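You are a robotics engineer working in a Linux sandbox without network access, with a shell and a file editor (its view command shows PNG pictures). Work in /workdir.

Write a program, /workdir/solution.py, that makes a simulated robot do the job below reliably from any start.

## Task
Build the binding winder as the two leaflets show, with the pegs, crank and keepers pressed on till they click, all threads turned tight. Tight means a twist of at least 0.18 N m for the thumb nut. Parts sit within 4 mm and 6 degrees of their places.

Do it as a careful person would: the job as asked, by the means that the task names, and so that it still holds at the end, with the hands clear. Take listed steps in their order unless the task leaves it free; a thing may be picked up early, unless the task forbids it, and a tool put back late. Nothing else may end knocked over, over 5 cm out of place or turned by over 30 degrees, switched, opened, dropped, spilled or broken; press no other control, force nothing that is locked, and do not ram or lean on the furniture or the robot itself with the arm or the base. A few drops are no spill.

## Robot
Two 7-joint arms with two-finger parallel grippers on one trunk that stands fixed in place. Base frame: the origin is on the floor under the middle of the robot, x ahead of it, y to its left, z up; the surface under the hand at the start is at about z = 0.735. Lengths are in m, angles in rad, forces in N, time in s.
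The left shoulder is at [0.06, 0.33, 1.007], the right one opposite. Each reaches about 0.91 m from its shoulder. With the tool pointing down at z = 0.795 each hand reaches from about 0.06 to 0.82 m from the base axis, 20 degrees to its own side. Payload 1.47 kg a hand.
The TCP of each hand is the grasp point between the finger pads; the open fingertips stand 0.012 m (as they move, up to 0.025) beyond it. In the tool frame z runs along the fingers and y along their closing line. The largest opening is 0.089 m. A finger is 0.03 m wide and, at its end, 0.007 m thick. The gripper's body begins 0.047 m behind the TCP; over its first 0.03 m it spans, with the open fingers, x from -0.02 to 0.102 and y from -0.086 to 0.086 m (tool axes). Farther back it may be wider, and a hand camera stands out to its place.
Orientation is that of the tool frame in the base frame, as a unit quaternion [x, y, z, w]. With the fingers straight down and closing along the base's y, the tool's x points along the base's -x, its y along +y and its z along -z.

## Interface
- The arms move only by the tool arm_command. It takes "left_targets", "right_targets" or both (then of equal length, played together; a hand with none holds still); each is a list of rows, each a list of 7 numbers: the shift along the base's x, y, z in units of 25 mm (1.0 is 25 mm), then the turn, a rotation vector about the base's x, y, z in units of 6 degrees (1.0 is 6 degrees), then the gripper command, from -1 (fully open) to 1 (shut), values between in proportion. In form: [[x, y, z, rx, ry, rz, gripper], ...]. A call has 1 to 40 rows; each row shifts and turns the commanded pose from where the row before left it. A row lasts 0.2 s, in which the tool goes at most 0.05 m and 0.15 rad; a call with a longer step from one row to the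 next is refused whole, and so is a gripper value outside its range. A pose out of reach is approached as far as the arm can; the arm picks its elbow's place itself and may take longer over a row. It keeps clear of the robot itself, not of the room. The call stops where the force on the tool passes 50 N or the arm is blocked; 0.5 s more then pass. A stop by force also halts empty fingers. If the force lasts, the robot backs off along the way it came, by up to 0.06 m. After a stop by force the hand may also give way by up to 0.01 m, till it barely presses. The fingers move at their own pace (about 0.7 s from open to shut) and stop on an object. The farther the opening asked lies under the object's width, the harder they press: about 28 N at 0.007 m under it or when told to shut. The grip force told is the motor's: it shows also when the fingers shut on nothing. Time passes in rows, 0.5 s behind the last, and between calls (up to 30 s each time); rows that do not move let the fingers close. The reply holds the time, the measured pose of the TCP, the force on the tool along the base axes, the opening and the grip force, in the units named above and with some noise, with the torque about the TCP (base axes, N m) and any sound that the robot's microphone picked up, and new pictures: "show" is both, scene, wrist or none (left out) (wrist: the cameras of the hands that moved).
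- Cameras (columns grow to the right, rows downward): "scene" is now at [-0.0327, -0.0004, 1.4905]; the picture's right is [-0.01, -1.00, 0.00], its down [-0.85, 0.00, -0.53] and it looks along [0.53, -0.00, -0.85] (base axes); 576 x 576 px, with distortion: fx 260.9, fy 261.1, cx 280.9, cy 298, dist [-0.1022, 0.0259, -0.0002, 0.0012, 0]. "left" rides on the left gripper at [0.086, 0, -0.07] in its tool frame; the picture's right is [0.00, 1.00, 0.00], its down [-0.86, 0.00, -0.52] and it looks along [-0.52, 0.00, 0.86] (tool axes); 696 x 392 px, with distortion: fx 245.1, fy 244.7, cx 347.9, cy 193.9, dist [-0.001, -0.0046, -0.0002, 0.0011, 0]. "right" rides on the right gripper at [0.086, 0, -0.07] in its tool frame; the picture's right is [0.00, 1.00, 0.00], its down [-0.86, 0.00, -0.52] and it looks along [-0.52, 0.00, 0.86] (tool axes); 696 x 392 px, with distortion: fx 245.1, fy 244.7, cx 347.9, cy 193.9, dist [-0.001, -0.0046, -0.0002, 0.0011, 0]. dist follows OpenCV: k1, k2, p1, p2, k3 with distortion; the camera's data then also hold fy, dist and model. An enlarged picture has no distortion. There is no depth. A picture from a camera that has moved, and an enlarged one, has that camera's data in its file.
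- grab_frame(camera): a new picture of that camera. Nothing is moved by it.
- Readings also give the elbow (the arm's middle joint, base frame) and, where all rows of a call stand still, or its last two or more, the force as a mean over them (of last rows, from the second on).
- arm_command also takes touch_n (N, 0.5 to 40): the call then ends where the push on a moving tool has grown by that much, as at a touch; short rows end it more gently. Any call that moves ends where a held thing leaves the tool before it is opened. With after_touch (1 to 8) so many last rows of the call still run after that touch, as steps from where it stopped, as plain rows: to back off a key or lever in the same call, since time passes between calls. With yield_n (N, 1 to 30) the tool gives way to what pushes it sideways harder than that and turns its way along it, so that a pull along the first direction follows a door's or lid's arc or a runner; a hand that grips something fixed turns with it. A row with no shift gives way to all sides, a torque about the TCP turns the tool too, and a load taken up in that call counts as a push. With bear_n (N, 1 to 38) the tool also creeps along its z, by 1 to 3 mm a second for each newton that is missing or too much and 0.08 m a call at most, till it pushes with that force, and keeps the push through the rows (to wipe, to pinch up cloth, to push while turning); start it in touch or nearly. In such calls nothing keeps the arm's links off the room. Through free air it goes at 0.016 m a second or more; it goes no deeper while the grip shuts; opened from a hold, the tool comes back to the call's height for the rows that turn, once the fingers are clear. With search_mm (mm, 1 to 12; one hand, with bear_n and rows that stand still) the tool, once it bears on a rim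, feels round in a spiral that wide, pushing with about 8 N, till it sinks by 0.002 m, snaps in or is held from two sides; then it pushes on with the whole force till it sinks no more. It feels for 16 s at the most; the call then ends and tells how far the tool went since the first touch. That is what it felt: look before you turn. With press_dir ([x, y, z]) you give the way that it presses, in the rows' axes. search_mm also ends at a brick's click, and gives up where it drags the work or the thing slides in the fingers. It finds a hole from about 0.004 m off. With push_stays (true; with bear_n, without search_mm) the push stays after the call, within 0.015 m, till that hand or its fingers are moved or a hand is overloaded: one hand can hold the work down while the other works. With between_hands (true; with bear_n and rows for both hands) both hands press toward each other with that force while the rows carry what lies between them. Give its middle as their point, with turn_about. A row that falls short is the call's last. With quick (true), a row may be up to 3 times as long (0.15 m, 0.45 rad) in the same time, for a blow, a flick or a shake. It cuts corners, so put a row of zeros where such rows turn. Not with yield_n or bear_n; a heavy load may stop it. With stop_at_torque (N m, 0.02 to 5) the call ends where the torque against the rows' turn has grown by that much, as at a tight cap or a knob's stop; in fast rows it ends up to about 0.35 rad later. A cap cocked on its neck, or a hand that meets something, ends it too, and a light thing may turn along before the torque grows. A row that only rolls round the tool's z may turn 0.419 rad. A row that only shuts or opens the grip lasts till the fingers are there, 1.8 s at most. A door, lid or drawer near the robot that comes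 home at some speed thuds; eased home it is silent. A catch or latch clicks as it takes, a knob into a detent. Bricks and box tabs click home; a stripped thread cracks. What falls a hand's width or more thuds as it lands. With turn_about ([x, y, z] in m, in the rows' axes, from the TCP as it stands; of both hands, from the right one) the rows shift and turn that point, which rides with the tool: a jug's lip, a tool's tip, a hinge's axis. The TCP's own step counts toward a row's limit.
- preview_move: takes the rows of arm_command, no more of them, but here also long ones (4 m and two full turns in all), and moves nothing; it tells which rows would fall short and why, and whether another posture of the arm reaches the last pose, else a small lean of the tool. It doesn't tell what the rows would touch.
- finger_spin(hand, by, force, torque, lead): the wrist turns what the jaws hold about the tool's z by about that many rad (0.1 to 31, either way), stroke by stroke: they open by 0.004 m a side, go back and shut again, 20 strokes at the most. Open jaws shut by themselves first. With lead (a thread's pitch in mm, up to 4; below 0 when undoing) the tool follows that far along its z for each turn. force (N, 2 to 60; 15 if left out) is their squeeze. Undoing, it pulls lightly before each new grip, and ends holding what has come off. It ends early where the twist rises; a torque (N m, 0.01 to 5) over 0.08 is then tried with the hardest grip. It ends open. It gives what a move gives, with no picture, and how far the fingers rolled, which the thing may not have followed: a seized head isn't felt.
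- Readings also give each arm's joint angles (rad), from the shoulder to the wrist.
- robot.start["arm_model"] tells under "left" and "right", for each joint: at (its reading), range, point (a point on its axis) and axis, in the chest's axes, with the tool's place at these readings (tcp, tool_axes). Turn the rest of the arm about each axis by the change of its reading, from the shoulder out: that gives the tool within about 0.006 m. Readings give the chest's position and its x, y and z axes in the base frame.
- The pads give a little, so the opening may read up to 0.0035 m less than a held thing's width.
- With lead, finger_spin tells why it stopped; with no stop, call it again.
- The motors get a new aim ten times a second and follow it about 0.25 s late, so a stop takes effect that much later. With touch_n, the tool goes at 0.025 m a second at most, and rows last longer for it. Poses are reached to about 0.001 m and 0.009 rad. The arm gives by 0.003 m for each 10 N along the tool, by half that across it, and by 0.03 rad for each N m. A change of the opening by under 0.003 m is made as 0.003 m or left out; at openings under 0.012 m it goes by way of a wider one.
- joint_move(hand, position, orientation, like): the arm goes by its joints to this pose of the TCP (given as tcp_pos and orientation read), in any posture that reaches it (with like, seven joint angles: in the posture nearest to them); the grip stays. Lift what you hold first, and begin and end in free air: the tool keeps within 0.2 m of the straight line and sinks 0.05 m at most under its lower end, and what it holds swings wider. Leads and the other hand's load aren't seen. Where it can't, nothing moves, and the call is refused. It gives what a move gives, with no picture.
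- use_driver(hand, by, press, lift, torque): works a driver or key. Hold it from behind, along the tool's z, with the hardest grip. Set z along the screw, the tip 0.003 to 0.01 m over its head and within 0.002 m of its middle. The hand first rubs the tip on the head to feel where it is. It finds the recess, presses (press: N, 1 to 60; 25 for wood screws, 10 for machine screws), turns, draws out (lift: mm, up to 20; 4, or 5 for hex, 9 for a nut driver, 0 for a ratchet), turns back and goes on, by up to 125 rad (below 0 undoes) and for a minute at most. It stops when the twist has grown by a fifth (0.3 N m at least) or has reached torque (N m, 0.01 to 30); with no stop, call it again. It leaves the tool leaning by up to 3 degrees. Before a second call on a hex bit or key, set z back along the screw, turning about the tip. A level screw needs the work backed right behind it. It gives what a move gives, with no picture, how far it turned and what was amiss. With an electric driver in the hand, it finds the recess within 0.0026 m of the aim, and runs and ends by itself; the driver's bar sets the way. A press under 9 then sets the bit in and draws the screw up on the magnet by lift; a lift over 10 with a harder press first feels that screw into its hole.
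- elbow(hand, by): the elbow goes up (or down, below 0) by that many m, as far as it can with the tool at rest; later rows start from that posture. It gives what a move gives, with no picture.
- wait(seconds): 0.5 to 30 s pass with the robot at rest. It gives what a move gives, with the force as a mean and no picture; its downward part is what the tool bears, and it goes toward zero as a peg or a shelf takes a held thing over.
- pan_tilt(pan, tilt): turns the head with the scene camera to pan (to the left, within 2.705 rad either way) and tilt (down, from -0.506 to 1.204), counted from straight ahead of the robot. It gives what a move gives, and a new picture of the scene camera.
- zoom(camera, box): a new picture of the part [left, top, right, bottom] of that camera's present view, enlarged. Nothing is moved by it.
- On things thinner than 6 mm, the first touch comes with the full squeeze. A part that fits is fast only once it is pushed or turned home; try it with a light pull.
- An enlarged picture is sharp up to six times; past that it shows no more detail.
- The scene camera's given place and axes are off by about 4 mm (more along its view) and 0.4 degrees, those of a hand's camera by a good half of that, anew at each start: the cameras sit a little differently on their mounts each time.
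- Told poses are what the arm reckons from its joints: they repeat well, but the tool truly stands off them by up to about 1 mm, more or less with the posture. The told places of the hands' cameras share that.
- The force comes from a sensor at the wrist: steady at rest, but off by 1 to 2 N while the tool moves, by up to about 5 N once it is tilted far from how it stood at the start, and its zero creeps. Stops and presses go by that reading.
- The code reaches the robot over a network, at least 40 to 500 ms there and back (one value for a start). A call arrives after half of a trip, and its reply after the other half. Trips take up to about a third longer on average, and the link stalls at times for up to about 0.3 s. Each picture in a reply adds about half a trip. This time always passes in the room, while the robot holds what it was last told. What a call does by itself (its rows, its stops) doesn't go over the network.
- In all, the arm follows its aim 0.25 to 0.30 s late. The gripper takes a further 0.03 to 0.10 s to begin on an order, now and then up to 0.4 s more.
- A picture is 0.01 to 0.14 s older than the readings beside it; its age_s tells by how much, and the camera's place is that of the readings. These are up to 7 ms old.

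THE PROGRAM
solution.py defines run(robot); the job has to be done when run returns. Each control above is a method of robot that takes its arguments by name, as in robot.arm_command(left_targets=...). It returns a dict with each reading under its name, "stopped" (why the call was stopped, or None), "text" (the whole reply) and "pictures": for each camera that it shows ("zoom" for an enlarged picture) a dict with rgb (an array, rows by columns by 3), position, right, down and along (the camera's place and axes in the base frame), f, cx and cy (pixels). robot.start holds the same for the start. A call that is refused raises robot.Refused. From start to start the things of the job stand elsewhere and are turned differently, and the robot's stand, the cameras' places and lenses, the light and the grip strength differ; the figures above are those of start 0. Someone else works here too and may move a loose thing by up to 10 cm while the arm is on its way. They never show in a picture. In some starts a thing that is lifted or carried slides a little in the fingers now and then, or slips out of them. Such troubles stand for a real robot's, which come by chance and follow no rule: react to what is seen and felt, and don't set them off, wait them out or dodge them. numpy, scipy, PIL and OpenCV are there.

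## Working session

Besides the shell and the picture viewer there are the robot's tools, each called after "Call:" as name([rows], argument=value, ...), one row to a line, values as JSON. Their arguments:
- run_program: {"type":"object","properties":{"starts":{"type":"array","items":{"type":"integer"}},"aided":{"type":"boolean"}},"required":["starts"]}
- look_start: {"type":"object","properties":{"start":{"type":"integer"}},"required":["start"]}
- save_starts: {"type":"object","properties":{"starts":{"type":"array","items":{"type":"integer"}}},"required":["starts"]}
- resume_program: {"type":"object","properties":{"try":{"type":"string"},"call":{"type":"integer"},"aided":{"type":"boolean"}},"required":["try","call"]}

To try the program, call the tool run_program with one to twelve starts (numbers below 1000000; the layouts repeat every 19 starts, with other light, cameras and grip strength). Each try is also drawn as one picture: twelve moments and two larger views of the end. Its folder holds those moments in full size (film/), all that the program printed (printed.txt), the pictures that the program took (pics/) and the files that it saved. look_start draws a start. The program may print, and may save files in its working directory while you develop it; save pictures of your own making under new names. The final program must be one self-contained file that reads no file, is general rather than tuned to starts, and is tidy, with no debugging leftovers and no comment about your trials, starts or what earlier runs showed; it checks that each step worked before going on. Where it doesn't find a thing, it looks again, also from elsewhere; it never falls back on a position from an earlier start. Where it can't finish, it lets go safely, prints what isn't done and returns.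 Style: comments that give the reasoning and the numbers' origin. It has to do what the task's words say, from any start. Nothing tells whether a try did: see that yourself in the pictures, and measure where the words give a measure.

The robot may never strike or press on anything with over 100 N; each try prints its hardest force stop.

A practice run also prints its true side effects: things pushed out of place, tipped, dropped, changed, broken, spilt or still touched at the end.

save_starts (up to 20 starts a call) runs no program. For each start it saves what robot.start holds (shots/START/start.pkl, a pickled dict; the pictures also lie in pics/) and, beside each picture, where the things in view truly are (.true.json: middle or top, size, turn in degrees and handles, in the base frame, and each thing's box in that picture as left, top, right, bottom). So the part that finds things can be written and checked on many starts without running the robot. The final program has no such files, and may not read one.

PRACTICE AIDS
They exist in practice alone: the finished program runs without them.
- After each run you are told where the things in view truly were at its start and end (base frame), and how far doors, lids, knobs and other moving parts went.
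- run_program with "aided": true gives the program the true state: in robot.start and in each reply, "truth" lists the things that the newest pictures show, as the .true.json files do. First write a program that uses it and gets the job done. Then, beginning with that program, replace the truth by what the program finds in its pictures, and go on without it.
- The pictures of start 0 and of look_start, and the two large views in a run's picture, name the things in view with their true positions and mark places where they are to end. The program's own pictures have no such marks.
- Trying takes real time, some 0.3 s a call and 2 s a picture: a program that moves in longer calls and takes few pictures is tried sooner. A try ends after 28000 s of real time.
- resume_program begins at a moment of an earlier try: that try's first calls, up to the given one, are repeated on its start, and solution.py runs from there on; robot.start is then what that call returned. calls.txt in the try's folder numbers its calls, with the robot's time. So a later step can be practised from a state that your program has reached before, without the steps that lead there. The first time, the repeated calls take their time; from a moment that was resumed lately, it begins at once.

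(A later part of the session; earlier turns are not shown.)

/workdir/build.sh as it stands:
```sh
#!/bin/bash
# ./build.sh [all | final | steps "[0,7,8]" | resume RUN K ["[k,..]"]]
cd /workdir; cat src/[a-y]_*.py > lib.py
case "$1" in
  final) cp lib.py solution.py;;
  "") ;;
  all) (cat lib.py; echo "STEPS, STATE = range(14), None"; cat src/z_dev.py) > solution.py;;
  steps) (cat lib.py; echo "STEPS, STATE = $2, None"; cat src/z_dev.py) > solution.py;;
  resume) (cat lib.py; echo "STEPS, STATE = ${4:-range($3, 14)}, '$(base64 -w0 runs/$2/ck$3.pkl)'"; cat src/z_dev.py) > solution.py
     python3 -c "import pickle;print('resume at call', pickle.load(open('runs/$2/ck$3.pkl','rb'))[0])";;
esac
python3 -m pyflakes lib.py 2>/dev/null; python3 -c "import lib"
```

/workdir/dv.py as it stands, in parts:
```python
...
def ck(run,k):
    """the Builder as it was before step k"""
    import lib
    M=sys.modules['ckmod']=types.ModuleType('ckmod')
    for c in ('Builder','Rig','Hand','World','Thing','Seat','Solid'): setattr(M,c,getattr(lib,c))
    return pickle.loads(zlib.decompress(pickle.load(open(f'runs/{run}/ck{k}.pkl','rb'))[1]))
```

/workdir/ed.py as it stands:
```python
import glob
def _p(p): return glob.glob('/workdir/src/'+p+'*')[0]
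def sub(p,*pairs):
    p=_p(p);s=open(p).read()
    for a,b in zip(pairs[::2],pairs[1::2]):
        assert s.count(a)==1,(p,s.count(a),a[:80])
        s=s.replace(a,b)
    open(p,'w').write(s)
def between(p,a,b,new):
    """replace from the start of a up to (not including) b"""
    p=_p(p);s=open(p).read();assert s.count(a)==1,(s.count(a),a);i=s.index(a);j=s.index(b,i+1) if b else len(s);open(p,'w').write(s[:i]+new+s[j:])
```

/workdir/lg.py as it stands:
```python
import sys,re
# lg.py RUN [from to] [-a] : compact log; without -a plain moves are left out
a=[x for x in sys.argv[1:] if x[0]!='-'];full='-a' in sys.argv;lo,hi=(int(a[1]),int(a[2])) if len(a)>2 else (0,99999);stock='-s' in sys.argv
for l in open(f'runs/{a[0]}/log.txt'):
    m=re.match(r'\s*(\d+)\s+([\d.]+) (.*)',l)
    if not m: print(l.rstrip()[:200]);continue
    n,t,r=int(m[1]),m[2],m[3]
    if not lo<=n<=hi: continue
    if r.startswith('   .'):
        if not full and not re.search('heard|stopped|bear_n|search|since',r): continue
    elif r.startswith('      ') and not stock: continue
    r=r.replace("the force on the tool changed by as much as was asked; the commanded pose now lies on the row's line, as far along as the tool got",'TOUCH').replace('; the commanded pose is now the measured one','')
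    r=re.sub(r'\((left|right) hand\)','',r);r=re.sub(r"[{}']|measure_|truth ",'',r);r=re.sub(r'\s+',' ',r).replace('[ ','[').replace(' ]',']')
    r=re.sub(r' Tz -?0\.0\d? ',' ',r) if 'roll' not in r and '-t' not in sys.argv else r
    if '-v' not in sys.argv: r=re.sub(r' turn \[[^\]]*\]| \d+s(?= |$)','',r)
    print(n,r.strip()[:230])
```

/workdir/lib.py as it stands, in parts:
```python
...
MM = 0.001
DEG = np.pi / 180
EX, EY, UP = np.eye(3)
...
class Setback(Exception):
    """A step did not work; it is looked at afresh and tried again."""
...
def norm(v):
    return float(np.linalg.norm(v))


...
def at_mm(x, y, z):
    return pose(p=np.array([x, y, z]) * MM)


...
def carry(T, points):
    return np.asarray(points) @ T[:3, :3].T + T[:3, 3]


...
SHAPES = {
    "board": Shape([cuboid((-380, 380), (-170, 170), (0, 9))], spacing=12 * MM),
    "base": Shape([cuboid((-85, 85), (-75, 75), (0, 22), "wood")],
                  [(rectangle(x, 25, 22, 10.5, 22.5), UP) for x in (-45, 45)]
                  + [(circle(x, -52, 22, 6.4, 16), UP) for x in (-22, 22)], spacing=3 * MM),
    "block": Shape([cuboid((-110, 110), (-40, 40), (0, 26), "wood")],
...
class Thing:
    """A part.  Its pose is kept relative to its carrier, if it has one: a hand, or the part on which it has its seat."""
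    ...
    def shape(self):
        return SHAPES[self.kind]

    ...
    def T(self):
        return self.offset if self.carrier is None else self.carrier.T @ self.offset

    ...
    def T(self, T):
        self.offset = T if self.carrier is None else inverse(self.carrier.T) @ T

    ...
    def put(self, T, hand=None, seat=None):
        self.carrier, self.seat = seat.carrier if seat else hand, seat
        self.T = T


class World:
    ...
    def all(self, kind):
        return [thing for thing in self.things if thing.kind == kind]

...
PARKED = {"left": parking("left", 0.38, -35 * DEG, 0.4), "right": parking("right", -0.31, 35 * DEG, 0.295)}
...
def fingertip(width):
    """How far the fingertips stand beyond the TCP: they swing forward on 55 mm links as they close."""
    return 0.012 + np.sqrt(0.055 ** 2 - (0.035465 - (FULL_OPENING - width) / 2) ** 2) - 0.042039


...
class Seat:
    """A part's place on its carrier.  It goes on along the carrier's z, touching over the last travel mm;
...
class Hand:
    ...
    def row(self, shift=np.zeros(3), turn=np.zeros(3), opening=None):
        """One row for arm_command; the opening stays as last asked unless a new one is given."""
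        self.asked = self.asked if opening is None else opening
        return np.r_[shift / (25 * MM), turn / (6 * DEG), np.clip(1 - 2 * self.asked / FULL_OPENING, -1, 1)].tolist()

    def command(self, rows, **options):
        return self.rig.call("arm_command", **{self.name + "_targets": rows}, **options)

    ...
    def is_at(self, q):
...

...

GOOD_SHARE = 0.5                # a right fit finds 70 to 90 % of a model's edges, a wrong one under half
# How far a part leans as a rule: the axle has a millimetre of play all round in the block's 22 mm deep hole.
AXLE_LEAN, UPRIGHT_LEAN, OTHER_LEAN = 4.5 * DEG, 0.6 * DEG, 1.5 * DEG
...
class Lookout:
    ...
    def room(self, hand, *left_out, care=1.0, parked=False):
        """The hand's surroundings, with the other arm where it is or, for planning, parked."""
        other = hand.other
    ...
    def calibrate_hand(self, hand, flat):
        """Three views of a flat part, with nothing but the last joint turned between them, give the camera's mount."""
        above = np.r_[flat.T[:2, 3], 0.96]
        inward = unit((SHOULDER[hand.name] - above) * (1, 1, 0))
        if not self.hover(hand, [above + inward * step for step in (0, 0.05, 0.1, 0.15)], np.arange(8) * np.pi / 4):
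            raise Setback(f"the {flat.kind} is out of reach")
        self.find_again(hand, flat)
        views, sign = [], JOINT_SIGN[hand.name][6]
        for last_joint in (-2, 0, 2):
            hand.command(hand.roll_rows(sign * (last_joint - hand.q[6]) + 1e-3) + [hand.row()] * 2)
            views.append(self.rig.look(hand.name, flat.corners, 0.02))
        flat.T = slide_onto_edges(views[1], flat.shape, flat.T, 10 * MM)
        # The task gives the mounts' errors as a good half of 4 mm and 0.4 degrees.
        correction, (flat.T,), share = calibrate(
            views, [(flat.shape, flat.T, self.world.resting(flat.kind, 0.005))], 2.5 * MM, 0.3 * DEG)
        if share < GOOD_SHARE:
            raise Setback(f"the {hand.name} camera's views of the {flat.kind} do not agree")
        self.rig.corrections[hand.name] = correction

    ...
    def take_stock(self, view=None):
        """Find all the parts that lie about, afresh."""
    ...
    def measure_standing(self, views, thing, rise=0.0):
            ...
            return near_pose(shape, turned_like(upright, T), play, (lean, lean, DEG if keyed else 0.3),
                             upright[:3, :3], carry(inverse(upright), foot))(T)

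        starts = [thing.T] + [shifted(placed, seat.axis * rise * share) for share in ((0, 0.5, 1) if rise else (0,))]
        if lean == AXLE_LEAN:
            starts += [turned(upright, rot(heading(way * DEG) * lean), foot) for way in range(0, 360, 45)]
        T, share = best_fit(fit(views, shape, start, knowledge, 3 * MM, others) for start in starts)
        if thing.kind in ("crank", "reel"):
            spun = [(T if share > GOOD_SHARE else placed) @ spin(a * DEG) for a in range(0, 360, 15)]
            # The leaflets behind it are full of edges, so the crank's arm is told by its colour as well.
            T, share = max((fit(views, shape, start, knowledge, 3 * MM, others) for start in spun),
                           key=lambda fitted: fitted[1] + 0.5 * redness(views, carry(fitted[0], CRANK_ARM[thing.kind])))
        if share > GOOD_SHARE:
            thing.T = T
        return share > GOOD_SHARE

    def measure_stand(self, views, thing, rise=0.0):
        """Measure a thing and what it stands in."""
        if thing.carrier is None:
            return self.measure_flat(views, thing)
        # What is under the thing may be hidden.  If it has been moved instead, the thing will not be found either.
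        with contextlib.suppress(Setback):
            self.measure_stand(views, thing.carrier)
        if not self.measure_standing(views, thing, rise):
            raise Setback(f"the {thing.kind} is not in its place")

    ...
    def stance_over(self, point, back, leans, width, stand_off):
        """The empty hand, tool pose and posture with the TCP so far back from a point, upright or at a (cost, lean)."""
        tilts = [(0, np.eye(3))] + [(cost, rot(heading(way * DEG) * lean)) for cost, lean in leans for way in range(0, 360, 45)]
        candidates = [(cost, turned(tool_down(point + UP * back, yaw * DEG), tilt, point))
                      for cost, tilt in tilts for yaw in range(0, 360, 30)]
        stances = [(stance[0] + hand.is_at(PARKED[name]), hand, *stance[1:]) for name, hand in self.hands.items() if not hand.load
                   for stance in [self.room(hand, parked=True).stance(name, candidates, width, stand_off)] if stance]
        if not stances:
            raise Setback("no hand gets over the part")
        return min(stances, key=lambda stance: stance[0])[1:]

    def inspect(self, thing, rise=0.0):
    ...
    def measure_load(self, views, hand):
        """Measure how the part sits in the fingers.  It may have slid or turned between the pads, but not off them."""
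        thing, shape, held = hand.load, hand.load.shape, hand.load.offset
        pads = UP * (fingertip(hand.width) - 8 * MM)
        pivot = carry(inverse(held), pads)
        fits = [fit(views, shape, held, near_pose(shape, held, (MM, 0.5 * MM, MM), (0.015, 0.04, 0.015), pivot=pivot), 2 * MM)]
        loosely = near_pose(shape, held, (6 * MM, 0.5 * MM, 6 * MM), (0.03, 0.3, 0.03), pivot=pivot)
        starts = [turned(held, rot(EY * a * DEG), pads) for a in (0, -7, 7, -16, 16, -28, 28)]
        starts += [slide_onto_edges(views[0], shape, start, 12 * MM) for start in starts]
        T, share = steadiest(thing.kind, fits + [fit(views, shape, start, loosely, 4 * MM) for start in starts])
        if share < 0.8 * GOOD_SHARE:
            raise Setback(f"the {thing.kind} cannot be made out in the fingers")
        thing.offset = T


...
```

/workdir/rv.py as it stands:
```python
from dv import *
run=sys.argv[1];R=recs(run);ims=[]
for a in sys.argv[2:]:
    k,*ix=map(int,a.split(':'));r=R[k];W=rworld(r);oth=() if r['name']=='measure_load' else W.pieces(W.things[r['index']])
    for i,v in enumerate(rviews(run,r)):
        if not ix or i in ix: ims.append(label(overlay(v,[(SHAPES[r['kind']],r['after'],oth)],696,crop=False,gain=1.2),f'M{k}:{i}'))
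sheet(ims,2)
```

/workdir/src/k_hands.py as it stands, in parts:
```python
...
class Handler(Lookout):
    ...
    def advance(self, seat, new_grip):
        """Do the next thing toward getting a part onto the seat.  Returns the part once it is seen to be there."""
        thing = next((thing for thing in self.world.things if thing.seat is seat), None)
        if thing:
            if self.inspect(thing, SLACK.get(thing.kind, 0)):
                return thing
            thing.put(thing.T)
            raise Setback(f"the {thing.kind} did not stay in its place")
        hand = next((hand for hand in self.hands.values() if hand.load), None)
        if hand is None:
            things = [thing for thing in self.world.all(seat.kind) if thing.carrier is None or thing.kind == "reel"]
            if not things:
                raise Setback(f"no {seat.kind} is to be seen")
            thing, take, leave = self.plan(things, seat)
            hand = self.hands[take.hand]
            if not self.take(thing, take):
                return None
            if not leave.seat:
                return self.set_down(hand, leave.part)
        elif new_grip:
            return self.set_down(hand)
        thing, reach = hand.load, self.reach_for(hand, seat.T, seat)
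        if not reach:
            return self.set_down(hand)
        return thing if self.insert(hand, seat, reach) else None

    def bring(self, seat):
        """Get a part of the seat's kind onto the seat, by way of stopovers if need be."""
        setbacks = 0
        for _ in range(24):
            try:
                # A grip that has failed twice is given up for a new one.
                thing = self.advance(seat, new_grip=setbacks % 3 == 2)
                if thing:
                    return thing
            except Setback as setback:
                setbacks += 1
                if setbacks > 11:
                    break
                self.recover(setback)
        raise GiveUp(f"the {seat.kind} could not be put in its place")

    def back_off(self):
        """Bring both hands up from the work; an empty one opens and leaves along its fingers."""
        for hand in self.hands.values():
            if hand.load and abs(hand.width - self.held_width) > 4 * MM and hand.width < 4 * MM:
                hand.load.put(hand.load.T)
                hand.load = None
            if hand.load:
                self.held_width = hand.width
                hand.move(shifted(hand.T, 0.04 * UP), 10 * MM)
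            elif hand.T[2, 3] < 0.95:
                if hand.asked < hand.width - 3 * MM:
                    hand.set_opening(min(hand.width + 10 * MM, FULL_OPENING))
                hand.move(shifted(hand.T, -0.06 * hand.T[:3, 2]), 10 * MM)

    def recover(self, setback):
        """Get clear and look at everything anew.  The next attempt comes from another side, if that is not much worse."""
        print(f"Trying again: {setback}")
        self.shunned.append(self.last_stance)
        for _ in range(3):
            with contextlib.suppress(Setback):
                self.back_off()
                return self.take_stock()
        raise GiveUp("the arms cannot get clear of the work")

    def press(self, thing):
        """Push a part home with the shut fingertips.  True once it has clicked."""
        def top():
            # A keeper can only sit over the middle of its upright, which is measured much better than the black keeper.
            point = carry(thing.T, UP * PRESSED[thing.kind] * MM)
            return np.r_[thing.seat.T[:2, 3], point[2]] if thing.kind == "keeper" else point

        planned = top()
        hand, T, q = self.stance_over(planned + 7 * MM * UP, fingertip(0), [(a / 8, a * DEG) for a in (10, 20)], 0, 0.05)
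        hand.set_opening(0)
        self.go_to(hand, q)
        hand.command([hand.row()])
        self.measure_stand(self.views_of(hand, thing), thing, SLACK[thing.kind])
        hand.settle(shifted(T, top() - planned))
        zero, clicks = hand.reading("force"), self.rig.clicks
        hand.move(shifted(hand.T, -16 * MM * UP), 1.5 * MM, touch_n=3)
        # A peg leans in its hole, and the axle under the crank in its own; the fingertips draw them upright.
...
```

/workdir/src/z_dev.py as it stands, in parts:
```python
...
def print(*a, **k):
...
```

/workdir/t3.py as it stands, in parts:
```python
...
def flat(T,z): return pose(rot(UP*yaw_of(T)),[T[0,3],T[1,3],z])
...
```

View /workdir/v/a.png

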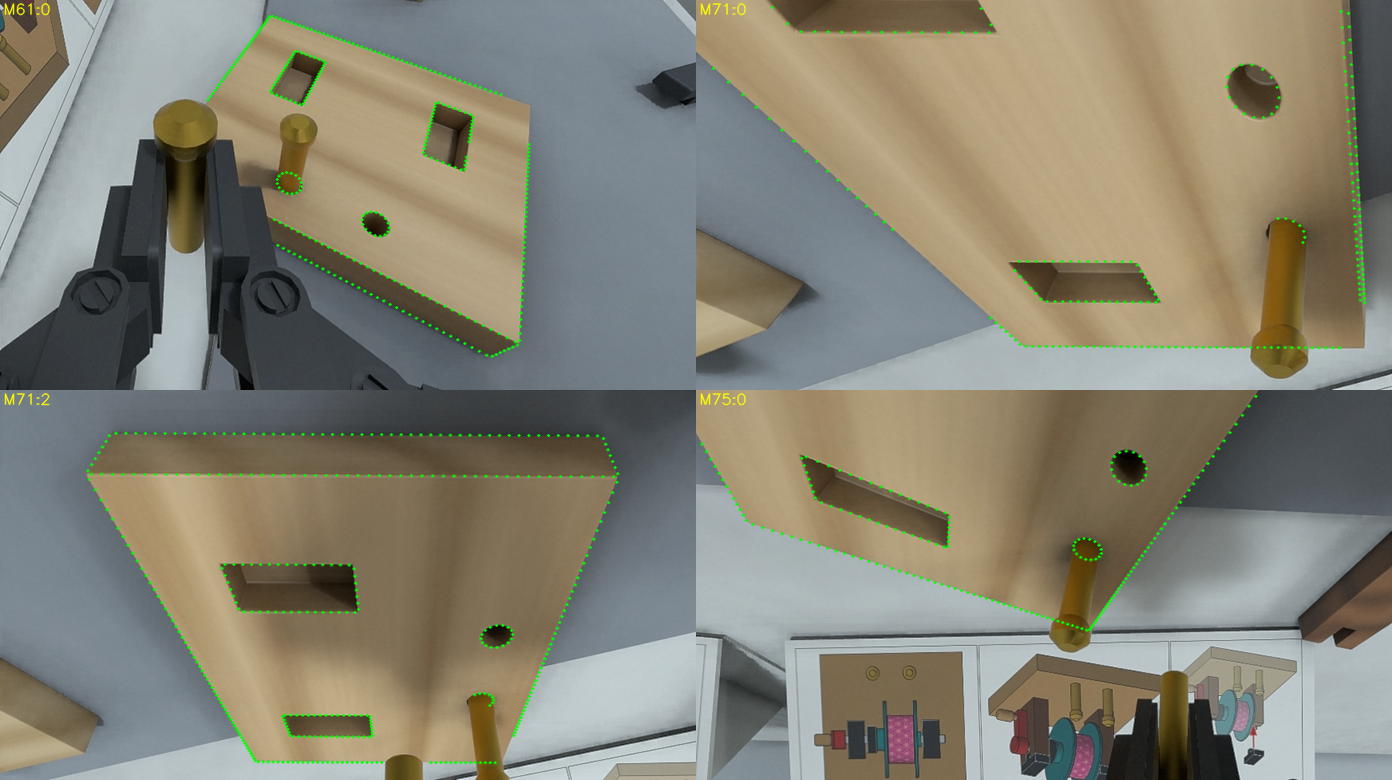

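```bash
cd /workdir; sed -i "s/    if not m: print(l.rstrip()\[:200\]);continue/    if not m:\n        if lo==0 and '-e' in sys.argv: print(l.rstrip()[:200])\n        continue/" lg.py; python3 lg.py 023_start64 369 503 -s | grep -a "^[0-9]* peg\|STOCK" | cut -c1-150; python3 lg.py 023_start64 573 760 | grep -v "^[0-9]* \. \|flat" | cut -c1-150 | head -50; python3 rv.py 023_start59 96:0 98:1 100:1 102:1
```

```text
369 TAKE_STOCK
377 peg [732.2 101.5 742.1] | off [53.2 6.5 -46.9] tilt 88.0/4 yaw 109.4/156.0
377 peg [516.7 -251.5 751.1] | off [-0.3 -0.5 0.1] tilt 88.0/88 yaw 133.8/-74.0
426 TAKE_STOCK
434 peg [331.7 378.8 1156.1] | off [-0.3 0.8 1.1] tilt 76.2/76 yaw -34.7/-86.0
434 peg [708.6 98.2 775.8] | off [16.6 2.2 -9.2] tilt 94.2/6 yaw 81.8/147.0
495 TAKE_STOCK
503 peg [336.5 375.6 1154.8] | off [-1.5 1.6 -1.2] tilt 31.2/34 yaw -35.7/130.0
503 peg [761.9 103.3 742.2] | off [51.9 6.3 -42.8] tilt 88.2/5 yaw 111.2/140.0
573 PLAN M83 peg l w12 tilt58 az-87 c0.7 short0 open28 care1 -> l w12 tilt30 az-94 c1.9 short6 open28 care1 seat real 2359
573 TAKE peg
576 M84 refind peg True share 0.90 moved [-1.2 -0. 0.3] | off [0.2 0.8 0.4] tilt 87.4/88 yaw 169.3/-163.0
585 INSERT peg
596 M85 load peg share 0.82 moved [0.5 -1. 2.8] | off [0.2 -2. 0.1] tilt 5.8/4 yaw -49.9/116.0
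608 M87 standing peg False share -0.25 moved [0. 0. 0.] seat off [0.1 -2.6 7.5] | off [-13.8 3. 6.8] tilt 3.7/3 yaw -79.4/145.0
608 INSPECT peg
613 M89 standing peg True share 0.74 moved [1.3 -4.4 -2.4] seat off [-0.1 0.2 5.1] | off [0.4 1.3 4.9] tilt 2.4/3 yaw -89.4/145.0
613 STEP 8 press the right peg in real 2470
613 PLAN M90 peg l w63 tilt19 az-101 c1.5 short0 open79 care1 -> l w63 tilt8 az-98 c0.5 short0 open79 care1 stopover real 2471
613 TAKE peg
616 M91 refind peg False share 0.62 moved [0. 0. 0.] | off [2.1 2.1 -4.8] tilt 97.2/3 yaw 94.1/145.0
620 M92 refind peg True share 0.77 moved [22. 30.4 -35.2] | off [4.1 -6.5 -15.9] tilt 87.9/127 yaw 174.7/-18.0
621 M93 refind peg True share 0.77 moved [0.1 0.3 0.1] | off [4.2 -6.2 -15.9] tilt 88.0/127 yaw 175.2/-18.0
621 PLAN M94 peg l w12 tilt43 az-98 c3.9 short0 open28 care0.4 -> l w12 tilt43 az60 c0.6 short0 open28 care0.4 stopover real 2488
621 TAKE peg
626 M95 refind peg True share 0.76 moved [-5.9 1.1 -0.1] | off [-1.7 -5.2 -15.9] tilt 88.0/127 yaw 163.3/-18.0
635 SET_DOWN
641 M96 load peg share 0.87 moved [4.8 1.1 -14.5] | off [-0.2 0.7 -2.2] tilt 124.8/127 yaw 59.4/140.0
647 PLAN M97 peg l w12 tilt15 az77 c0.5 short0 open28 care1 -> l w12 tilt75 az-51 c1.7 short6 open28 care1 seat real 2540
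647 TAKE peg
651 M98 refind peg True share 0.82 moved [8.6 8.3 0.] | off [0.9 0.8 0.1] tilt 87.8/88 yaw 153.1/137.0
660 INSERT peg
670 M99 load peg share 0.85 moved [0.6 0.4 -0.8] | off [0.1 -0.6 0.5] tilt 0.4/1 yaw 128.3/-143.0
682 M101 standing peg True share 0.80 moved [-0. -0. 1.9] seat off [0. 0.2 12.] | off [-0.6 0.9 2.4] tilt 0.7/4 yaw 134.7/-143.0
682 PRESS peg
688 M103 standing peg True share 0.65 moved [0.8 -1.7 -0.9] seat off [-0.2 0. 11.2] | off [-0.4 0.4 1.6] tilt 4.1/4 yaw 125.7/-143.0
703 M104 standing peg True share 0.68 moved [-1.8 1.9 -8.7] seat off [-0. 0.1 2.4] | off [-0.1 0.3 1.9] tilt 1.3/1 yaw 130.6/-143.0
703 STEP 9 set the left upright in real 2660
703 PLAN M105 upright l w44 tilt15 az77 c0.1 short0 open60 care1 -> l w44 tilt15 az-22 c0.6 short0 open60 care1 seat real 2661
703 TAKE upright
707 M106 refind upright True share 0.60 moved [-1.6 -0.7 -0.1] | off [0. 0.1 -0.2] tilt 0.2/0 yaw 76.9/-102.0
716 INSERT upright
726 M107 load upright share 0.71 moved [-2.2 0.4 0.7] | off [-0.9 0.4 -1.3] tilt 0.4/0 yaw -21.0/159.0
736 M109 standing upright True share 0.66 moved [0.2 -0.1 1.1] seat off [-0.1 -0.1 0.1] | off [0.1 -0.1 -0.2] tilt 0.2/0 yaw -22.0/159.0
736 STEP 10 set the right upright in real 2729
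736 PLAN M110 upright l w44 tilt30 az-14 c1.1 short0 open60 care1 -> l w44 tilt30 az180 c0.4 short0 open60 care1 stopover real 2729
736 TAKE upright
740 M111 refind upright True share 0.82 moved [-1.2 0.5 3.] | off [1.2 0.7 2.7] tilt 88.7/90 yaw -115.4/-39.0
749 SET_DOWN
754 M112 load upright share 0.77 moved [-1.3 0.3 2.2] | off [1. 0.2 -0.3] tilt 89.3/91 yaw -80.9/72.0
760 PLAN M113 upright r w44 tilt15 az-0 c0.4 short0 open60 care1 -> r w44 tilt75 az-21 c1.4 short0 open60 care1 seat real 2775
760 TAKE upright
```

View /workdir/v/a.png

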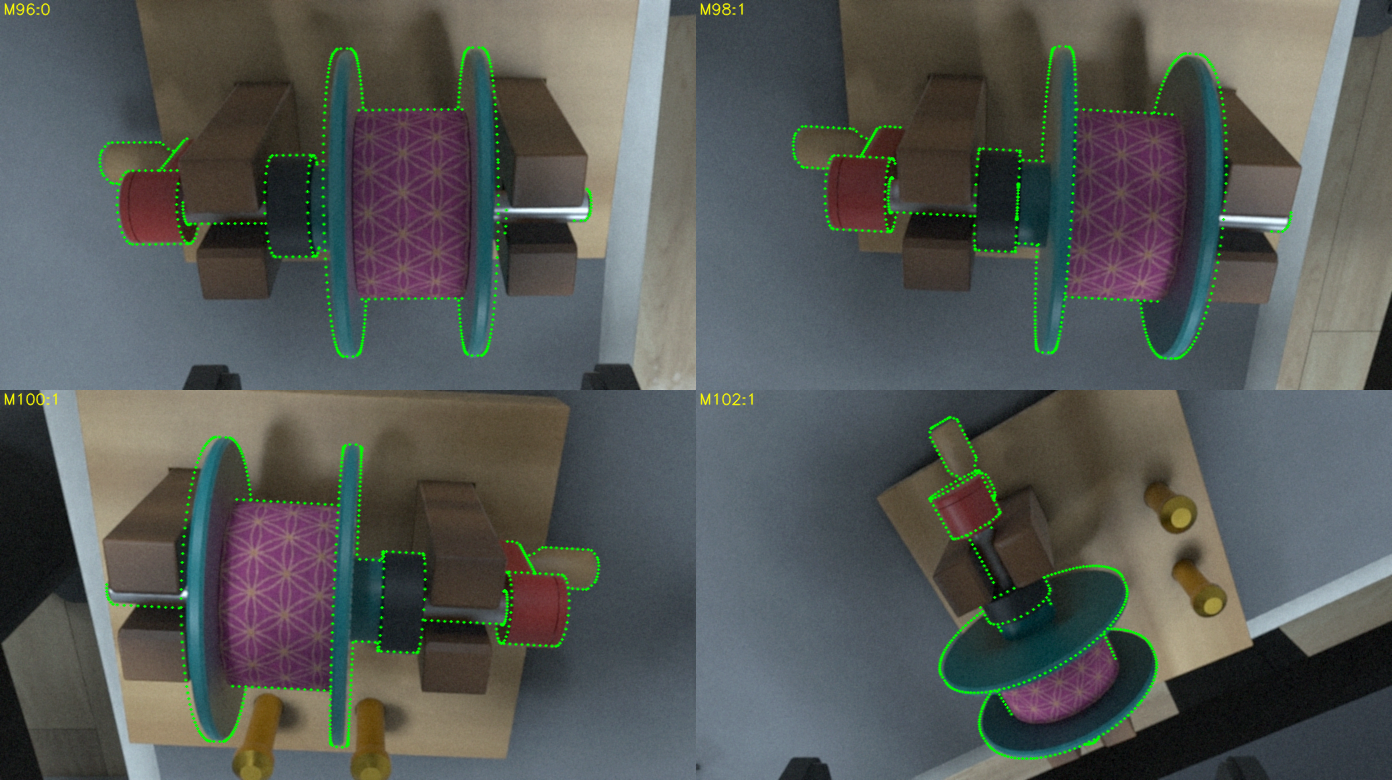

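```bash
cd /workdir; sed -n '/^def find_parts/,$p' src/f_world.py; sed -n '/def agreement/,/^def find_parts/p' src/f_world.py | tail -n +14
```

```text
def find_parts(view, world, kinds, expected=None):
    """The parts of these kinds (one for each entry) that the view shows and the world lacks; they are added to it.

    A pose that is expected is tried as well, and what is found close to it is believed more readily.
    """
    colours, missing, candidates, found = Colours(view, world), list(kinds), [], []
    for thing in world.things:
        colours.strike_out(thing.shape, thing.T)
    for kind in dict.fromkeys(kinds):
        shape, guesses = SHAPES[kind], list(colours.guesses(world, kind))
        if expected is not None:
            guesses += [expected, slide_onto_edges(view, shape, expected, 8 * MM, world.pieces())]
        for guess in guesses:
            others = world.pieces() if expected is not None else ()
            candidates += [(kind, *f) for f in world.fit_resting([view], kind, guess, 3 * MM + 0.05 * shape.radius, others)]

    def rating(kind, T, share):
        if expected is None or distance(kind, T, expected) > 6 * MM:
            return colours.rating(world, kind, T, share)
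        surprise = max(0, world.oddity(kind, T) - world.oddity(kind, expected))
        return max(colours.rating(world, kind, T, share), share + 0.15 - surprise) + 0.05

    while missing:
        rated = sorted(((rating(*c), c) for c in candidates if c[0] in missing), key=lambda r: -r[0])
        candidates = [candidate for merit, candidate in rated if merit > 0.8]
        if not candidates:
            break
        kind, T, _ = candidates.pop(0)
        found.append(Thing(kind, T))
        world.things.append(found[-1])
        missing.remove(kind)
        colours.strike_out(SHAPES[kind], T)
    return found
    def guesses(self, world, kind):
        """Rough poses of this kind of part, from every patch of its main colour."""
        view, shape = self.view, SHAPES[kind]
        colour = next(solid.colour for solid in shape.solids if solid.colour)
        patches = cv2.morphologyEx((self.maps[colour] > 0.5).astype(np.uint8), cv2.MORPH_OPEN, np.ones((3, 3)))
        count, labels, boxes, _ = cv2.connectedComponentsWithStats(cv2.dilate(patches, np.ones((5, 5))))
        # The stoutest patches first: shadows along edges are long but thin.
        stoutness = np.zeros(count)
        np.maximum.at(stoutness, labels[patches > 0], cv2.distanceTransform(patches, cv2.DIST_L2, 3)[patches > 0])
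        for left, top, width, height, area in boxes[1:][np.argsort(-stoutness[1:])[:8]].tolist():
            pixel = np.array([left + width / 2, top + height / 2])
            size = view.pixel_size(view.on_plane(pixel, BOARD_Z))
            if area * size ** 2 < 0.12 * shape.radius ** 2:
                continue
            scale = min(1, 20 * size / shape.radius)
            around, found = int(max(width, height) * scale / 2) + 6, []
            for side, up in enumerate(RESTS[kind]):
                still = kind in ROUND and abs(up[2]) > 0.99
                for yaw in np.arange(0, 1 if still else 360, 12) * DEG:
                    R = rot(UP * yaw) @ swing(up, UP)
                    rise = (R @ shape.centre)[2] - (shape.corners @ R[2]).min()
                    T = pose(R, view.on_plane(pixel, BOARD_Z + rise) - R @ shape.centre)
                    merits = self.agreement(shape, T, scale, around)
                    for _ in range(2):
                        _, merit, _, place = cv2.minMaxLoc(merits)
                        found.append((merit, side, R, rise, pixel + (np.array(place) - around) / scale))
                        cv2.circle(merits, place, 10, -1, -1)
            kept = []
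            for merit, side, R, rise, where in sorted(found, key=lambda f: -f[0]):
                alike = [k for k in kept if norm(k[0] - where) * size < 0.5 * shape.radius]
                same_side = [k for k in alike if k[1] == side]
                if merit < max([0.12] + [k[3] - 0.3 for k in alike]) or len(alike) > 5 or len(same_side) > 2 or any(
                        norm(rotvec(k[2] @ S[:3, :3] @ R.T)) < 20 * DEG
                        for k in same_side for S in [np.eye(4), *TWINS.get(kind, [])]):
                    continue
                kept.append((where, side, R, merit))
                floors = world.floor(view.on_plane(where, BOARD_Z + rise) + circle(0, 0, 0.1, 12 * MM, 8), kind)
                for z in {*floors, min(floors.min(), BOARD_Z)}:
                    yield pose(R, view.on_plane(where, z + rise) - R @ shape.centre)

    def rating(self, world, kind, T, share):
        """One figure for how believable a pose is: by its edges, its colours, and how much it accounts for."""
        shape = SHAPES[kind]
        agreement = float(self.agreement(shape, T)[0, 0])
        if agreement < 0.15 or share < 0.35 or world.overlaps(kind, T):
            return 0
        length = len(visible_edges(self.view, shape, T)[0]) * shape.spacing
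        doubts = sum(other == kind and norm(place - carry(T, shape.centre)) < 0.02 for other, place in world.doubts)
        return share + agreement + 0.2 * np.log(max(length, MM) / 0.2) - world.oddity(kind, T) - 0.15 * min(doubts, 3)


def find_parts(view, world, kinds, expected=None):
```

```bash
cd /workdir; cat > t40.py <<'E'
import glob,re,numpy as np,collections
D=collections.defaultdict(list)
for f in sorted(glob.glob('runs/0[12][9234567]_start*/log.txt')):
    for l in open(f):
        m=re.search(r'M(\d+) (measure_\w+|refind) (\S+) (\S*) ?share (-?[\d.]+).*truth off \[(.*?)\]',l)
        if m: D[m[2].replace('measure_',''),m[3]].append((abs(float(m[5])),np.linalg.norm(np.array(m[6].split(),float)),m[4],f[5:16].strip('/')+':'+m[1]))
for k in sorted(D):
    a=D[k];good=np.array([s for s,e,ok,_ in a if e<4 and ok!='False' and ok!='raised'])
    bad=[(s,round(float(e)),n) for s,e,ok,n in a if ok in('False','raised')]
    print(k,len(good),np.round(np.percentile(good,[0,5,50]),2) if len(good) else '', 'rejected',*[f'{s}/{e}' for s,e,n in bad][:12])
E
python3 t40.py; for s in 59 70; do grep -a -m1 -B3 "stops so far" runs/023_start$s/log.txt | cut -c1-260; done; python3 lg.py 023_start64 880 900 | cut -c1-170
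```

```text
('flat', 'base') 279 [0.58 0.69 0.84] rejected 0.09/31 0.32/15 0.27/24 0.28/24 0.19/12
('flat', 'block') 243 [0.56 0.7  0.84] rejected 0.43/4 0.44/4 0.48/3
('load', 'axle') 25 [0.65 0.65 0.74] rejected
('load', 'crank') 30 [0.55 0.68 0.8 ] rejected
('load', 'disc') 27 [0.67 0.68 0.72] rejected
('load', 'keeper') 38 [0.62 0.76 0.93] rejected
('load', 'nut') 26 [0.7  0.72 0.78] rejected
('load', 'peg') 89 [0.7  0.75 0.84] rejected
('load', 'reel') 38 [0.51 0.53 0.64] rejected
('load', 'roll') 25 [0.79 0.83 0.86] rejected
('load', 'upright') 60 [0.58 0.64 0.72] rejected
('refind', 'axle') 26 [0.64 0.66 0.72] rejected
('refind', 'base') 192 [0.44 0.68 0.8 ] rejected
('refind', 'block') 29 [0.43 0.51 0.71] rejected
('refind', 'crank') 33 [0.67 0.68 0.76] rejected 0.11/65
('refind', 'disc') 29 [0.62 0.63 0.7 ] rejected
('refind', 'keeper') 45 [0.63 0.65 0.85] rejected 0.35/107 0.58/107 0.03/144 0.56/144 0.33/144 0.39/144 0.8/145 0.41/248 0.34/627 0.53/627 0.04/116 0.22/129
('refind', 'nut') 31 [0.46 0.54 0.75] rejected 0.49/768 0.26/768 0.49/264
('refind', 'peg') 111 [0.43 0.63 0.8 ] rejected 0.62/6
('refind', 'reel') 13 [0.48 0.49 0.53] rejected
('refind', 'roll') 26 [0.73 0.78 0.84] rejected
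('refind', 'upright') 62 [0.53 0.61 0.71] rejected 0.63/2 0.77/2 0.63/2 0.8/2 0.68/1 0.8/1 0.62/2 0.67/2 0.63/2 0.76/2 0.64/2 0.72/2
('standing', 'axle') 50 [0.61 0.64 0.72] rejected
('standing', 'axle+disc') 79 [0.52 0.58 0.66] rejected
('standing', 'axle+nut') 52 [0.52 0.59 0.68] rejected
('standing', 'axle+roll') 28 [0.58 0.58 0.66] rejected
('standing', 'crank') 71 [0.7  0.74 0.81] rejected 0.27/233 0.19/235 0.28/234 0.44/11 0.48/14 0.46/12
('standing', 'disc') 25 [0.52 0.56 0.73] rejected 0.45/1
('standing', 'keeper') 110 [0.61 0.72 0.86] rejected
('standing', 'nut') 78 [0.69 0.75 0.83] rejected
('standing', 'peg') 147 [0.5 0.6 0.8] rejected 0.4/0 0.5/1 0.25/16
('standing', 'reel') 53 [0.51 0.54 0.63] rejected 0.45/1 0.52/1 0.59/1 0.56/0 0.58/1 0.49/0 0.47/0 0.45/0 0.5/0 0.48/2 0.48/1 0.54/1
('standing', 'roll') 25 [0.78 0.8  0.9 ] rejected
('standing', 'upright') 126 [0.52 0.56 0.68] rejected 0.35/5
 482  954.4    . a l 3  [365.8  38.5 842.4] F [0.8, -0.9, 11.9] Tz 0.01 w 0.0
 483  955.9    . a l 3  [365.7  38.8 841.9] F [0.9, -1.2, 14.1] Tz 0.0 w 0.0
 484  957.3    . a l 3  [365.9  38.6 841.4] F [0.9, -0.9, 16.8] Tz 0.0 w 0.0
 485  958.7    . a l 3  [364.9  39.2 837.6] F [0.1, -0.3, 2.0] Tz 0.0 w 0.0 heard: snap stops so far: 1, the hardest at 50 N stopped in row 3 (left hand): the force on the tool passed its limit at 50 N (the readings are from after the stop); the commanded pose
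 419  722.4    . a l 3  [548.8 147.1 842.2] F [0.6, 0.4, 15.5] Tz 0.01 w 0.0
 420  723.6    . a l 3  [548.1 147.7 841.7] F [0.7, 0.4, 18.4] Tz 0.0 w 0.0
 421  724.8    . a l 3  [548.4 147.7 841.2] F [0.3, 0.2, 20.7] Tz 0.0 w 0.0
 422  725.9    . a l 3  [547.8 148.2 837.5] F [0.1, 0.2, 1.2] Tz 0.0 w 0.0 heard: snap stops so far: 1, the hardest at 50 N stopped in row 3 (left hand): the force on the tool passed its limit at 50 N (the readings are from after the stop); the commanded pose 
890 M131 load keeper share 0.77 moved [-0.3 0.1 -0.4] | off [-0.7 -0. 0.9] tilt 7.1/0 yaw 157.7/-22.0
890 M132 flat base share 0.88 moved [0.3 -0.1 0.] | off [0.6 -0. -0.1] tilt 0.2/0 yaw 158.5/159.0
890 M133 standing upright True share 0.60 moved [0.2 0. -0.1] seat off [-0.6 -0.1 0.] | off [0.6 0. -0.3] tilt 0.4/0 yaw -21.7/159.0
894 . a l 13 touch_n: 4 [705.5 49.3 871.9] F [0.0, 0.5, 1.9] w 44.0 stopped in row 13 : TOUCH
899 M134 standing keeper True share 0.88 moved [-0.2 0.6 -1.4] seat off [0.2 -0.1 1.1] | off [0.6 -0.2 -0.1] tilt 1.2/0 yaw 159.4/-20.0
899 PRESS keeper
899 PRINT Trying again: no hand gets over the part
900 TAKE_STOCK
```

```bash
cd /workdir; cat > e4.py <<'E'
from ed import *
sub('j_eyes','''GOOD_SHARE = 0.5                # a right fit finds 70 to 90 % of a model's edges, a wrong one under half
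''','''# A right fit finds 60 to 90 % of a model's edges and a wrong one about 30; teal on the grey board may show only 45.
GOOD_SHARE = {kind: 0.38 if any(solid.colour == "teal" for solid in shape.solids) else 0.5 for kind, shape in SHAPES.items()}
''','''        if share < GOOD_SHARE:
            raise Setback(f"the {hand.name} camera's''','''        if share < GOOD_SHARE[flat.kind]:
            raise Setback(f"the {hand.name} camera's''','''        if share < GOOD_SHARE:
            raise Setback(f"the {flat.kind} is not''','''        if share < GOOD_SHARE[flat.kind]:
            raise Setback(f"the {flat.kind} is not''',
"(T if share > GOOD_SHARE else placed)","(T if share > GOOD_SHARE[thing.kind] else placed)",
'''        if share > GOOD_SHARE:
            thing.T = T
        return share > GOOD_SHARE
''','''        if share < GOOD_SHARE[thing.kind]:
            return False
        thing.T = T
        return True
''',"0.8 * GOOD_SHARE:","0.8 * GOOD_SHARE[thing.kind]:",
'''        stances = [(stance[0] + hand.is_at(PARKED[name]), hand, *stance[1:]) for name, hand in self.hands.items() if not hand.load
                   for stance in [self.room(hand, parked=True).stance(name, candidates, width, stand_off)] if stance]
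        if not stances:
            raise Setback("no hand gets over the part")
        return min(stances, key=lambda stance: stance[0])[1:]
''','''        for care in (1, 0.3):
            stances = [(stance[0] + hand.is_at(PARKED[name]), hand, *stance[1:])
                       for name, hand in self.hands.items() if not hand.load
                       for stance in [self.room(hand, care=care, parked=True).stance(name, candidates, width, stand_off)] if stance]
            if stances:
                return min(stances, key=lambda stance: stance[0])[1:]
        raise Setback("no hand gets over the part")
''')
sub('k_hands',"for a in (10, 20)], 0, 0.05)","for a in (10, 20, 30, 40)], 0, 0.05)",
'''            raise Setback(f"the {thing.kind} did not stay in its place")''','''            raise Setback(f"the {thing.kind} is not in its place")''',
'''                raise Setback(f"no {seat.kind} is to be seen")
''','''                # A part that is nowhere else to be seen may be on its seat after all.
                self.world.things.append(Thing(seat.kind, seat.T))
                return self.world.things[-1].put(seat.T, seat=seat)
''','''                    break
                self.recover(setback)''','''                    break
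                self.recover(setback, seat)''')
between('k_hands','    def back_off(','            if hand.load:\n                self.held_width','''    def note_loss(self, hand, seat):
        """See whether the fingers have shut on nothing.  A part lost over its seat may well have dropped into it."""
        hand.command([hand.row()] * 3)
        if hand.width < 4 * MM:
            thing, hand.load = hand.load, None
            over_seat = seat and norm((thing.T - seat.T)[:2, 3]) < 0.015
            thing.put(seat.T if over_seat else thing.T, seat=seat if over_seat else None)

    def back_off(self, seat=None):
        """Bring both hands up from the work; an empty one opens and leaves along its fingers."""
        for hand in self.hands.values():
            if hand.load:
                self.note_loss(hand, seat)
''')
sub('k_hands',"def recover(self, setback):","def recover(self, setback, seat=None):","                self.back_off()\n                return self.take_stock()","                self.back_off(seat)\n                return self.take_stock()")
E
python3 e4.py; ./build.sh all; sed -n '/def advance/,/def press/p' src/k_hands.py
cat > t41.py <<'E'
from dv import *
b=ck('023_start64',12);b.rig.robot=None
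u=b.world.all('upright')[0];seat=Seat('keeper',u,at_mm(0,0,83),9,2);k=b.world.all('keeper')[0];k.put(seat.T,seat=seat)
t0=time.time();h,T,q=b.stance_over(carry(k.T,UP*27*MM),fingertip(0),[(a/8,a*DEG) for a in (10,20,30,40)],0,.05);print(h.name,T[:3,2:],time.time()-t0)
E
python3 t41.py
```

```text
    def advance(self, seat, new_grip):
        """Do the next thing toward getting a part onto the seat.  Returns the part once it is seen to be there."""
        thing = next((thing for thing in self.world.things if thing.seat is seat), None)
        if thing:
            if self.inspect(thing, SLACK.get(thing.kind, 0)):
                return thing
            thing.put(thing.T)
            raise Setback(f"the {thing.kind} is not in its place")
        hand = next((hand for hand in self.hands.values() if hand.load), None)
        if hand is None:
            things = [thing for thing in self.world.all(seat.kind) if thing.carrier is None or thing.kind == "reel"]
            if not things:
                # A part that is nowhere else to be seen may be on its seat after all.
                self.world.things.append(Thing(seat.kind, seat.T))
                return self.world.things[-1].put(seat.T, seat=seat)
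            thing, take, leave = self.plan(things, seat)
            hand = self.hands[take.hand]
            if not self.take(thing, take):
                return None
            if not leave.seat:
                return self.set_down(hand, leave.part)
        elif new_grip:
            return self.set_down(hand)
        thing, reach = hand.load, self.reach_for(hand, seat.T, seat)
        if not reach:
            return self.set_down(hand)
        return thing if self.insert(hand, seat, reach) else None

    def bring(self, seat):
        """Get a part of the seat's kind onto the seat, by way of stopovers if need be."""
        setbacks = 0
        for _ in range(24):
            try:
                # A grip that has failed twice is given up for a new one.
                thing = self.advance(seat, new_grip=setbacks % 3 == 2)
                if thing:
                    return thing
            except Setback as setback:
                setbacks += 1
                if setbacks > 11:
                    break
                self.recover(setback, seat)
        raise GiveUp(f"the {seat.kind} could not be put in its place")

    def note_loss(self, hand, seat):
        """See whether the fingers have shut on nothing.  A part lost over its seat may well have dropped into it."""
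        hand.command([hand.row()] * 3)
        if hand.width < 4 * MM:
            thing, hand.load = hand.load, None
            over_seat = seat and norm((thing.T - seat.T)[:2, 3]) < 0.015
            thing.put(seat.T if over_seat else thing.T, seat=seat if over_seat else None)

    def back_off(self, seat=None):
        """Bring both hands up from the work; an empty one opens and leaves along its fingers."""
        for hand in self.hands.values():
            if hand.load:
                self.note_loss(hand, seat)
            if hand.load:
                self.held_width = hand.width
                hand.move(shifted(hand.T, 0.04 * UP), 10 * MM)
            elif hand.T[2, 3] < 0.95:
                if hand.asked < hand.width - 3 * MM:
                    hand.set_opening(min(hand.width + 10 * MM, FULL_OPENING))
                hand.move(shifted(hand.T, -0.06 * hand.T[:3, 2]), 10 * MM)

    def recover(self, setback, seat=None):
        """Get clear and look at everything anew.  The next attempt comes from another side, if that is not much worse."""
        print(f"Trying again: {setback}")
        self.shunned.append(self.last_stance)
        for _ in range(3):
            with contextlib.suppress(Setback):
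                self.back_off(seat)
                return self.take_stock()
        raise GiveUp("the arms cannot get clear of the work")

    def press(self, thing):
left [[-0.    0.71]
 [-0.17  0.05]
 [-0.98  0.88]] 1.6077697277069092
```

```bash
cd /workdir; for f in runs/0[12][89234]_start*/log.txt; do grep -a -H "held thing\|heard: th\|thud" $f | sed 's/runs.//; s/.log.txt//' | cut -c1-120; done | head -20; for f in runs/0[12][923]_start*/log.txt; do grep -a -H "PRINT Trying" $f | sed 's/.*PRINT Trying again: //; s/[0-9]\+/N/g' | cut -c1-70 | sort -u; done | sort | uniq -c | sort -rn | head -30; python3 lg.py 023_start57 455 560 | grep -v "^[0-9]* \. " | cut -c1-150 | grep -n "base\|PLAN" | head -20
```

```text
014_start3: 124  208.9    . a l 5  [378.6 202.9 828.3] F [0.6, 0.3, 0.0] Tz 0.02 w 0.0 stopped in row 5 (left hand): the
014_start3: 124  208.9 PRINT Trying again: the left hand was stopped: stopped in row 5 (left hand): the held thing left 
019_start3: 491  839.9    . j l 0  [454.8 194.2 938.2] F [-0.4, -2.0, 0.2] Tz 0.02 w 0.0 dq 0.92 stopped (left hand): th
019_start3: 491  839.9 PRINT Trying again: the left arm was stopped on its way: stopped (left hand): the held thing left
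022_start33: 360  771.2    . a r 3  [ 358.6 -168.   795.3] F [-0.5, -0.6, 0.0] Tz -0.08 w 3.2 stopped in row 3 (right ha
022_start33: 360  771.2 PRINT Trying again: the right hand was stopped: stopped in row 3 (right hand): the held thing le
022_start33: 613 1265.2    . j l 0  [707.  477.4 897.7] F [-0.4, -1.1, 3.3] Tz -0.01 w 0.0 dq 2.39 stopped (left hand): 
022_start33: 613 1265.2 PRINT Trying again: the left arm was stopped on its way: stopped (left hand): the held thing lef
022_start33: 762 1604.1    . j l 0  [476.8 354.5 873.9] F [-0.6, -1.7, -0.4] Tz 0.02 w 0.0 dq 0.84 heard: thud stopped (
022_start33: 762 1604.1 PRINT Trying again: the left arm was stopped on its way: stopped (left hand): the held thing lef
022_start39:  51   96.5    . j r 0  [ 537.9 -160.6  931.5] F [0.5, -1.8, -1.0] Tz 0.05 w 0.0 dq 0.56 stopped (right hand
022_start39:  51   96.5 PRINT Trying again: the right arm was stopped on its way: stopped (right hand): the held thing l
022_start46: 434  964.2    . a l 1  [716.4  40.9 775.5] F [0.6, 1.2, 1.5] Tz -0.07 w 0.0 stopped in row 1 (left hand): t
023_start64: 368  760.8    . a r 2 {'bear_n': 10, 'search_mm': 4} [648.  102.4 792.1] F [3.7, 2.5, 3.4] Tz -0.5 w 0.0 th
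      5 there is no place to put the reel down
      4 the reel cannot be put on as it is held
      4 the fingers did not close on the nut as meant
      3 the fingers did not close on the disc as meant
      3 no way was found for the left arm
      2 the reel stuck N mm short of its place
      2 the left arm was stopped on its way: stopped (left hand): the held thi
      2 the fingers did not close on the peg as meant
      2 the fingers did not close on the keeper as meant
      1 the upright is not where it was
      1 the right hand was stopped: stopped in row N (right hand): the held th
      1 the right arm was stopped on its way: stopped (right hand): the held t
      1 the right arm was stopped on its way: stopped (right hand): the arm wa
      1 the reel has slipped
      1 the reel did not stay in its place
      1 the peg stuck N mm short of its place
      1 the peg is not in its place
      1 the peg has slipped
      1 the nut stuck N mm short of its place
      1 the nut is not where it was
      1 the left hand falls short of its aim
      1 the keeper is not where it was
      1 the keeper did not stay in its place
      1 the fingers met something short of the peg
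      1 the disc stuck N mm short of its place
      1 the crank did not stay in its place
      1 the braking fingers do not find the disc
      1 the base is not where it was
      1 no way was found for the right arm
      1 no reel is to be seen
3:466 M64 flat base share 0.84 moved [-2.1 -5.4 0.9] | off [0.3 0.9 -0.1] tilt 0.0/0 yaw -91.2/-91.0
7:482 PLAN M67 upright l w20 tilt1 az45 c0.0 short0 open36 care1 -> l w20 tilt0 az87 c0.1 short0 open36 care1 seat real 1706
12:506 M70 flat base share 0.83 moved [0.3 -0.2 0.3] | off [0.6 0.7 0.3] tilt 0.1/0 yaw -91.5/-91.0
15:516 PLAN M72 upright l w20 tilt0 az-13 c0.0 short0 open36 care1 -> l w20 tilt0 az-10 c0.1 short0 open36 care1 seat real 1778
20:539 M75 flat base share 0.81 moved [-0. -0.6 0.1] | off [0.5 0.1 0.4] tilt 0.2/0 yaw -91.5/-91.0
23:550 PLAN M77 reel l w30 tilt75 az-20 c1.1 short0 open46 care1 -> l w30 tilt33 az-117 c0.3 short0 open46 care1 stopover real 1913
```

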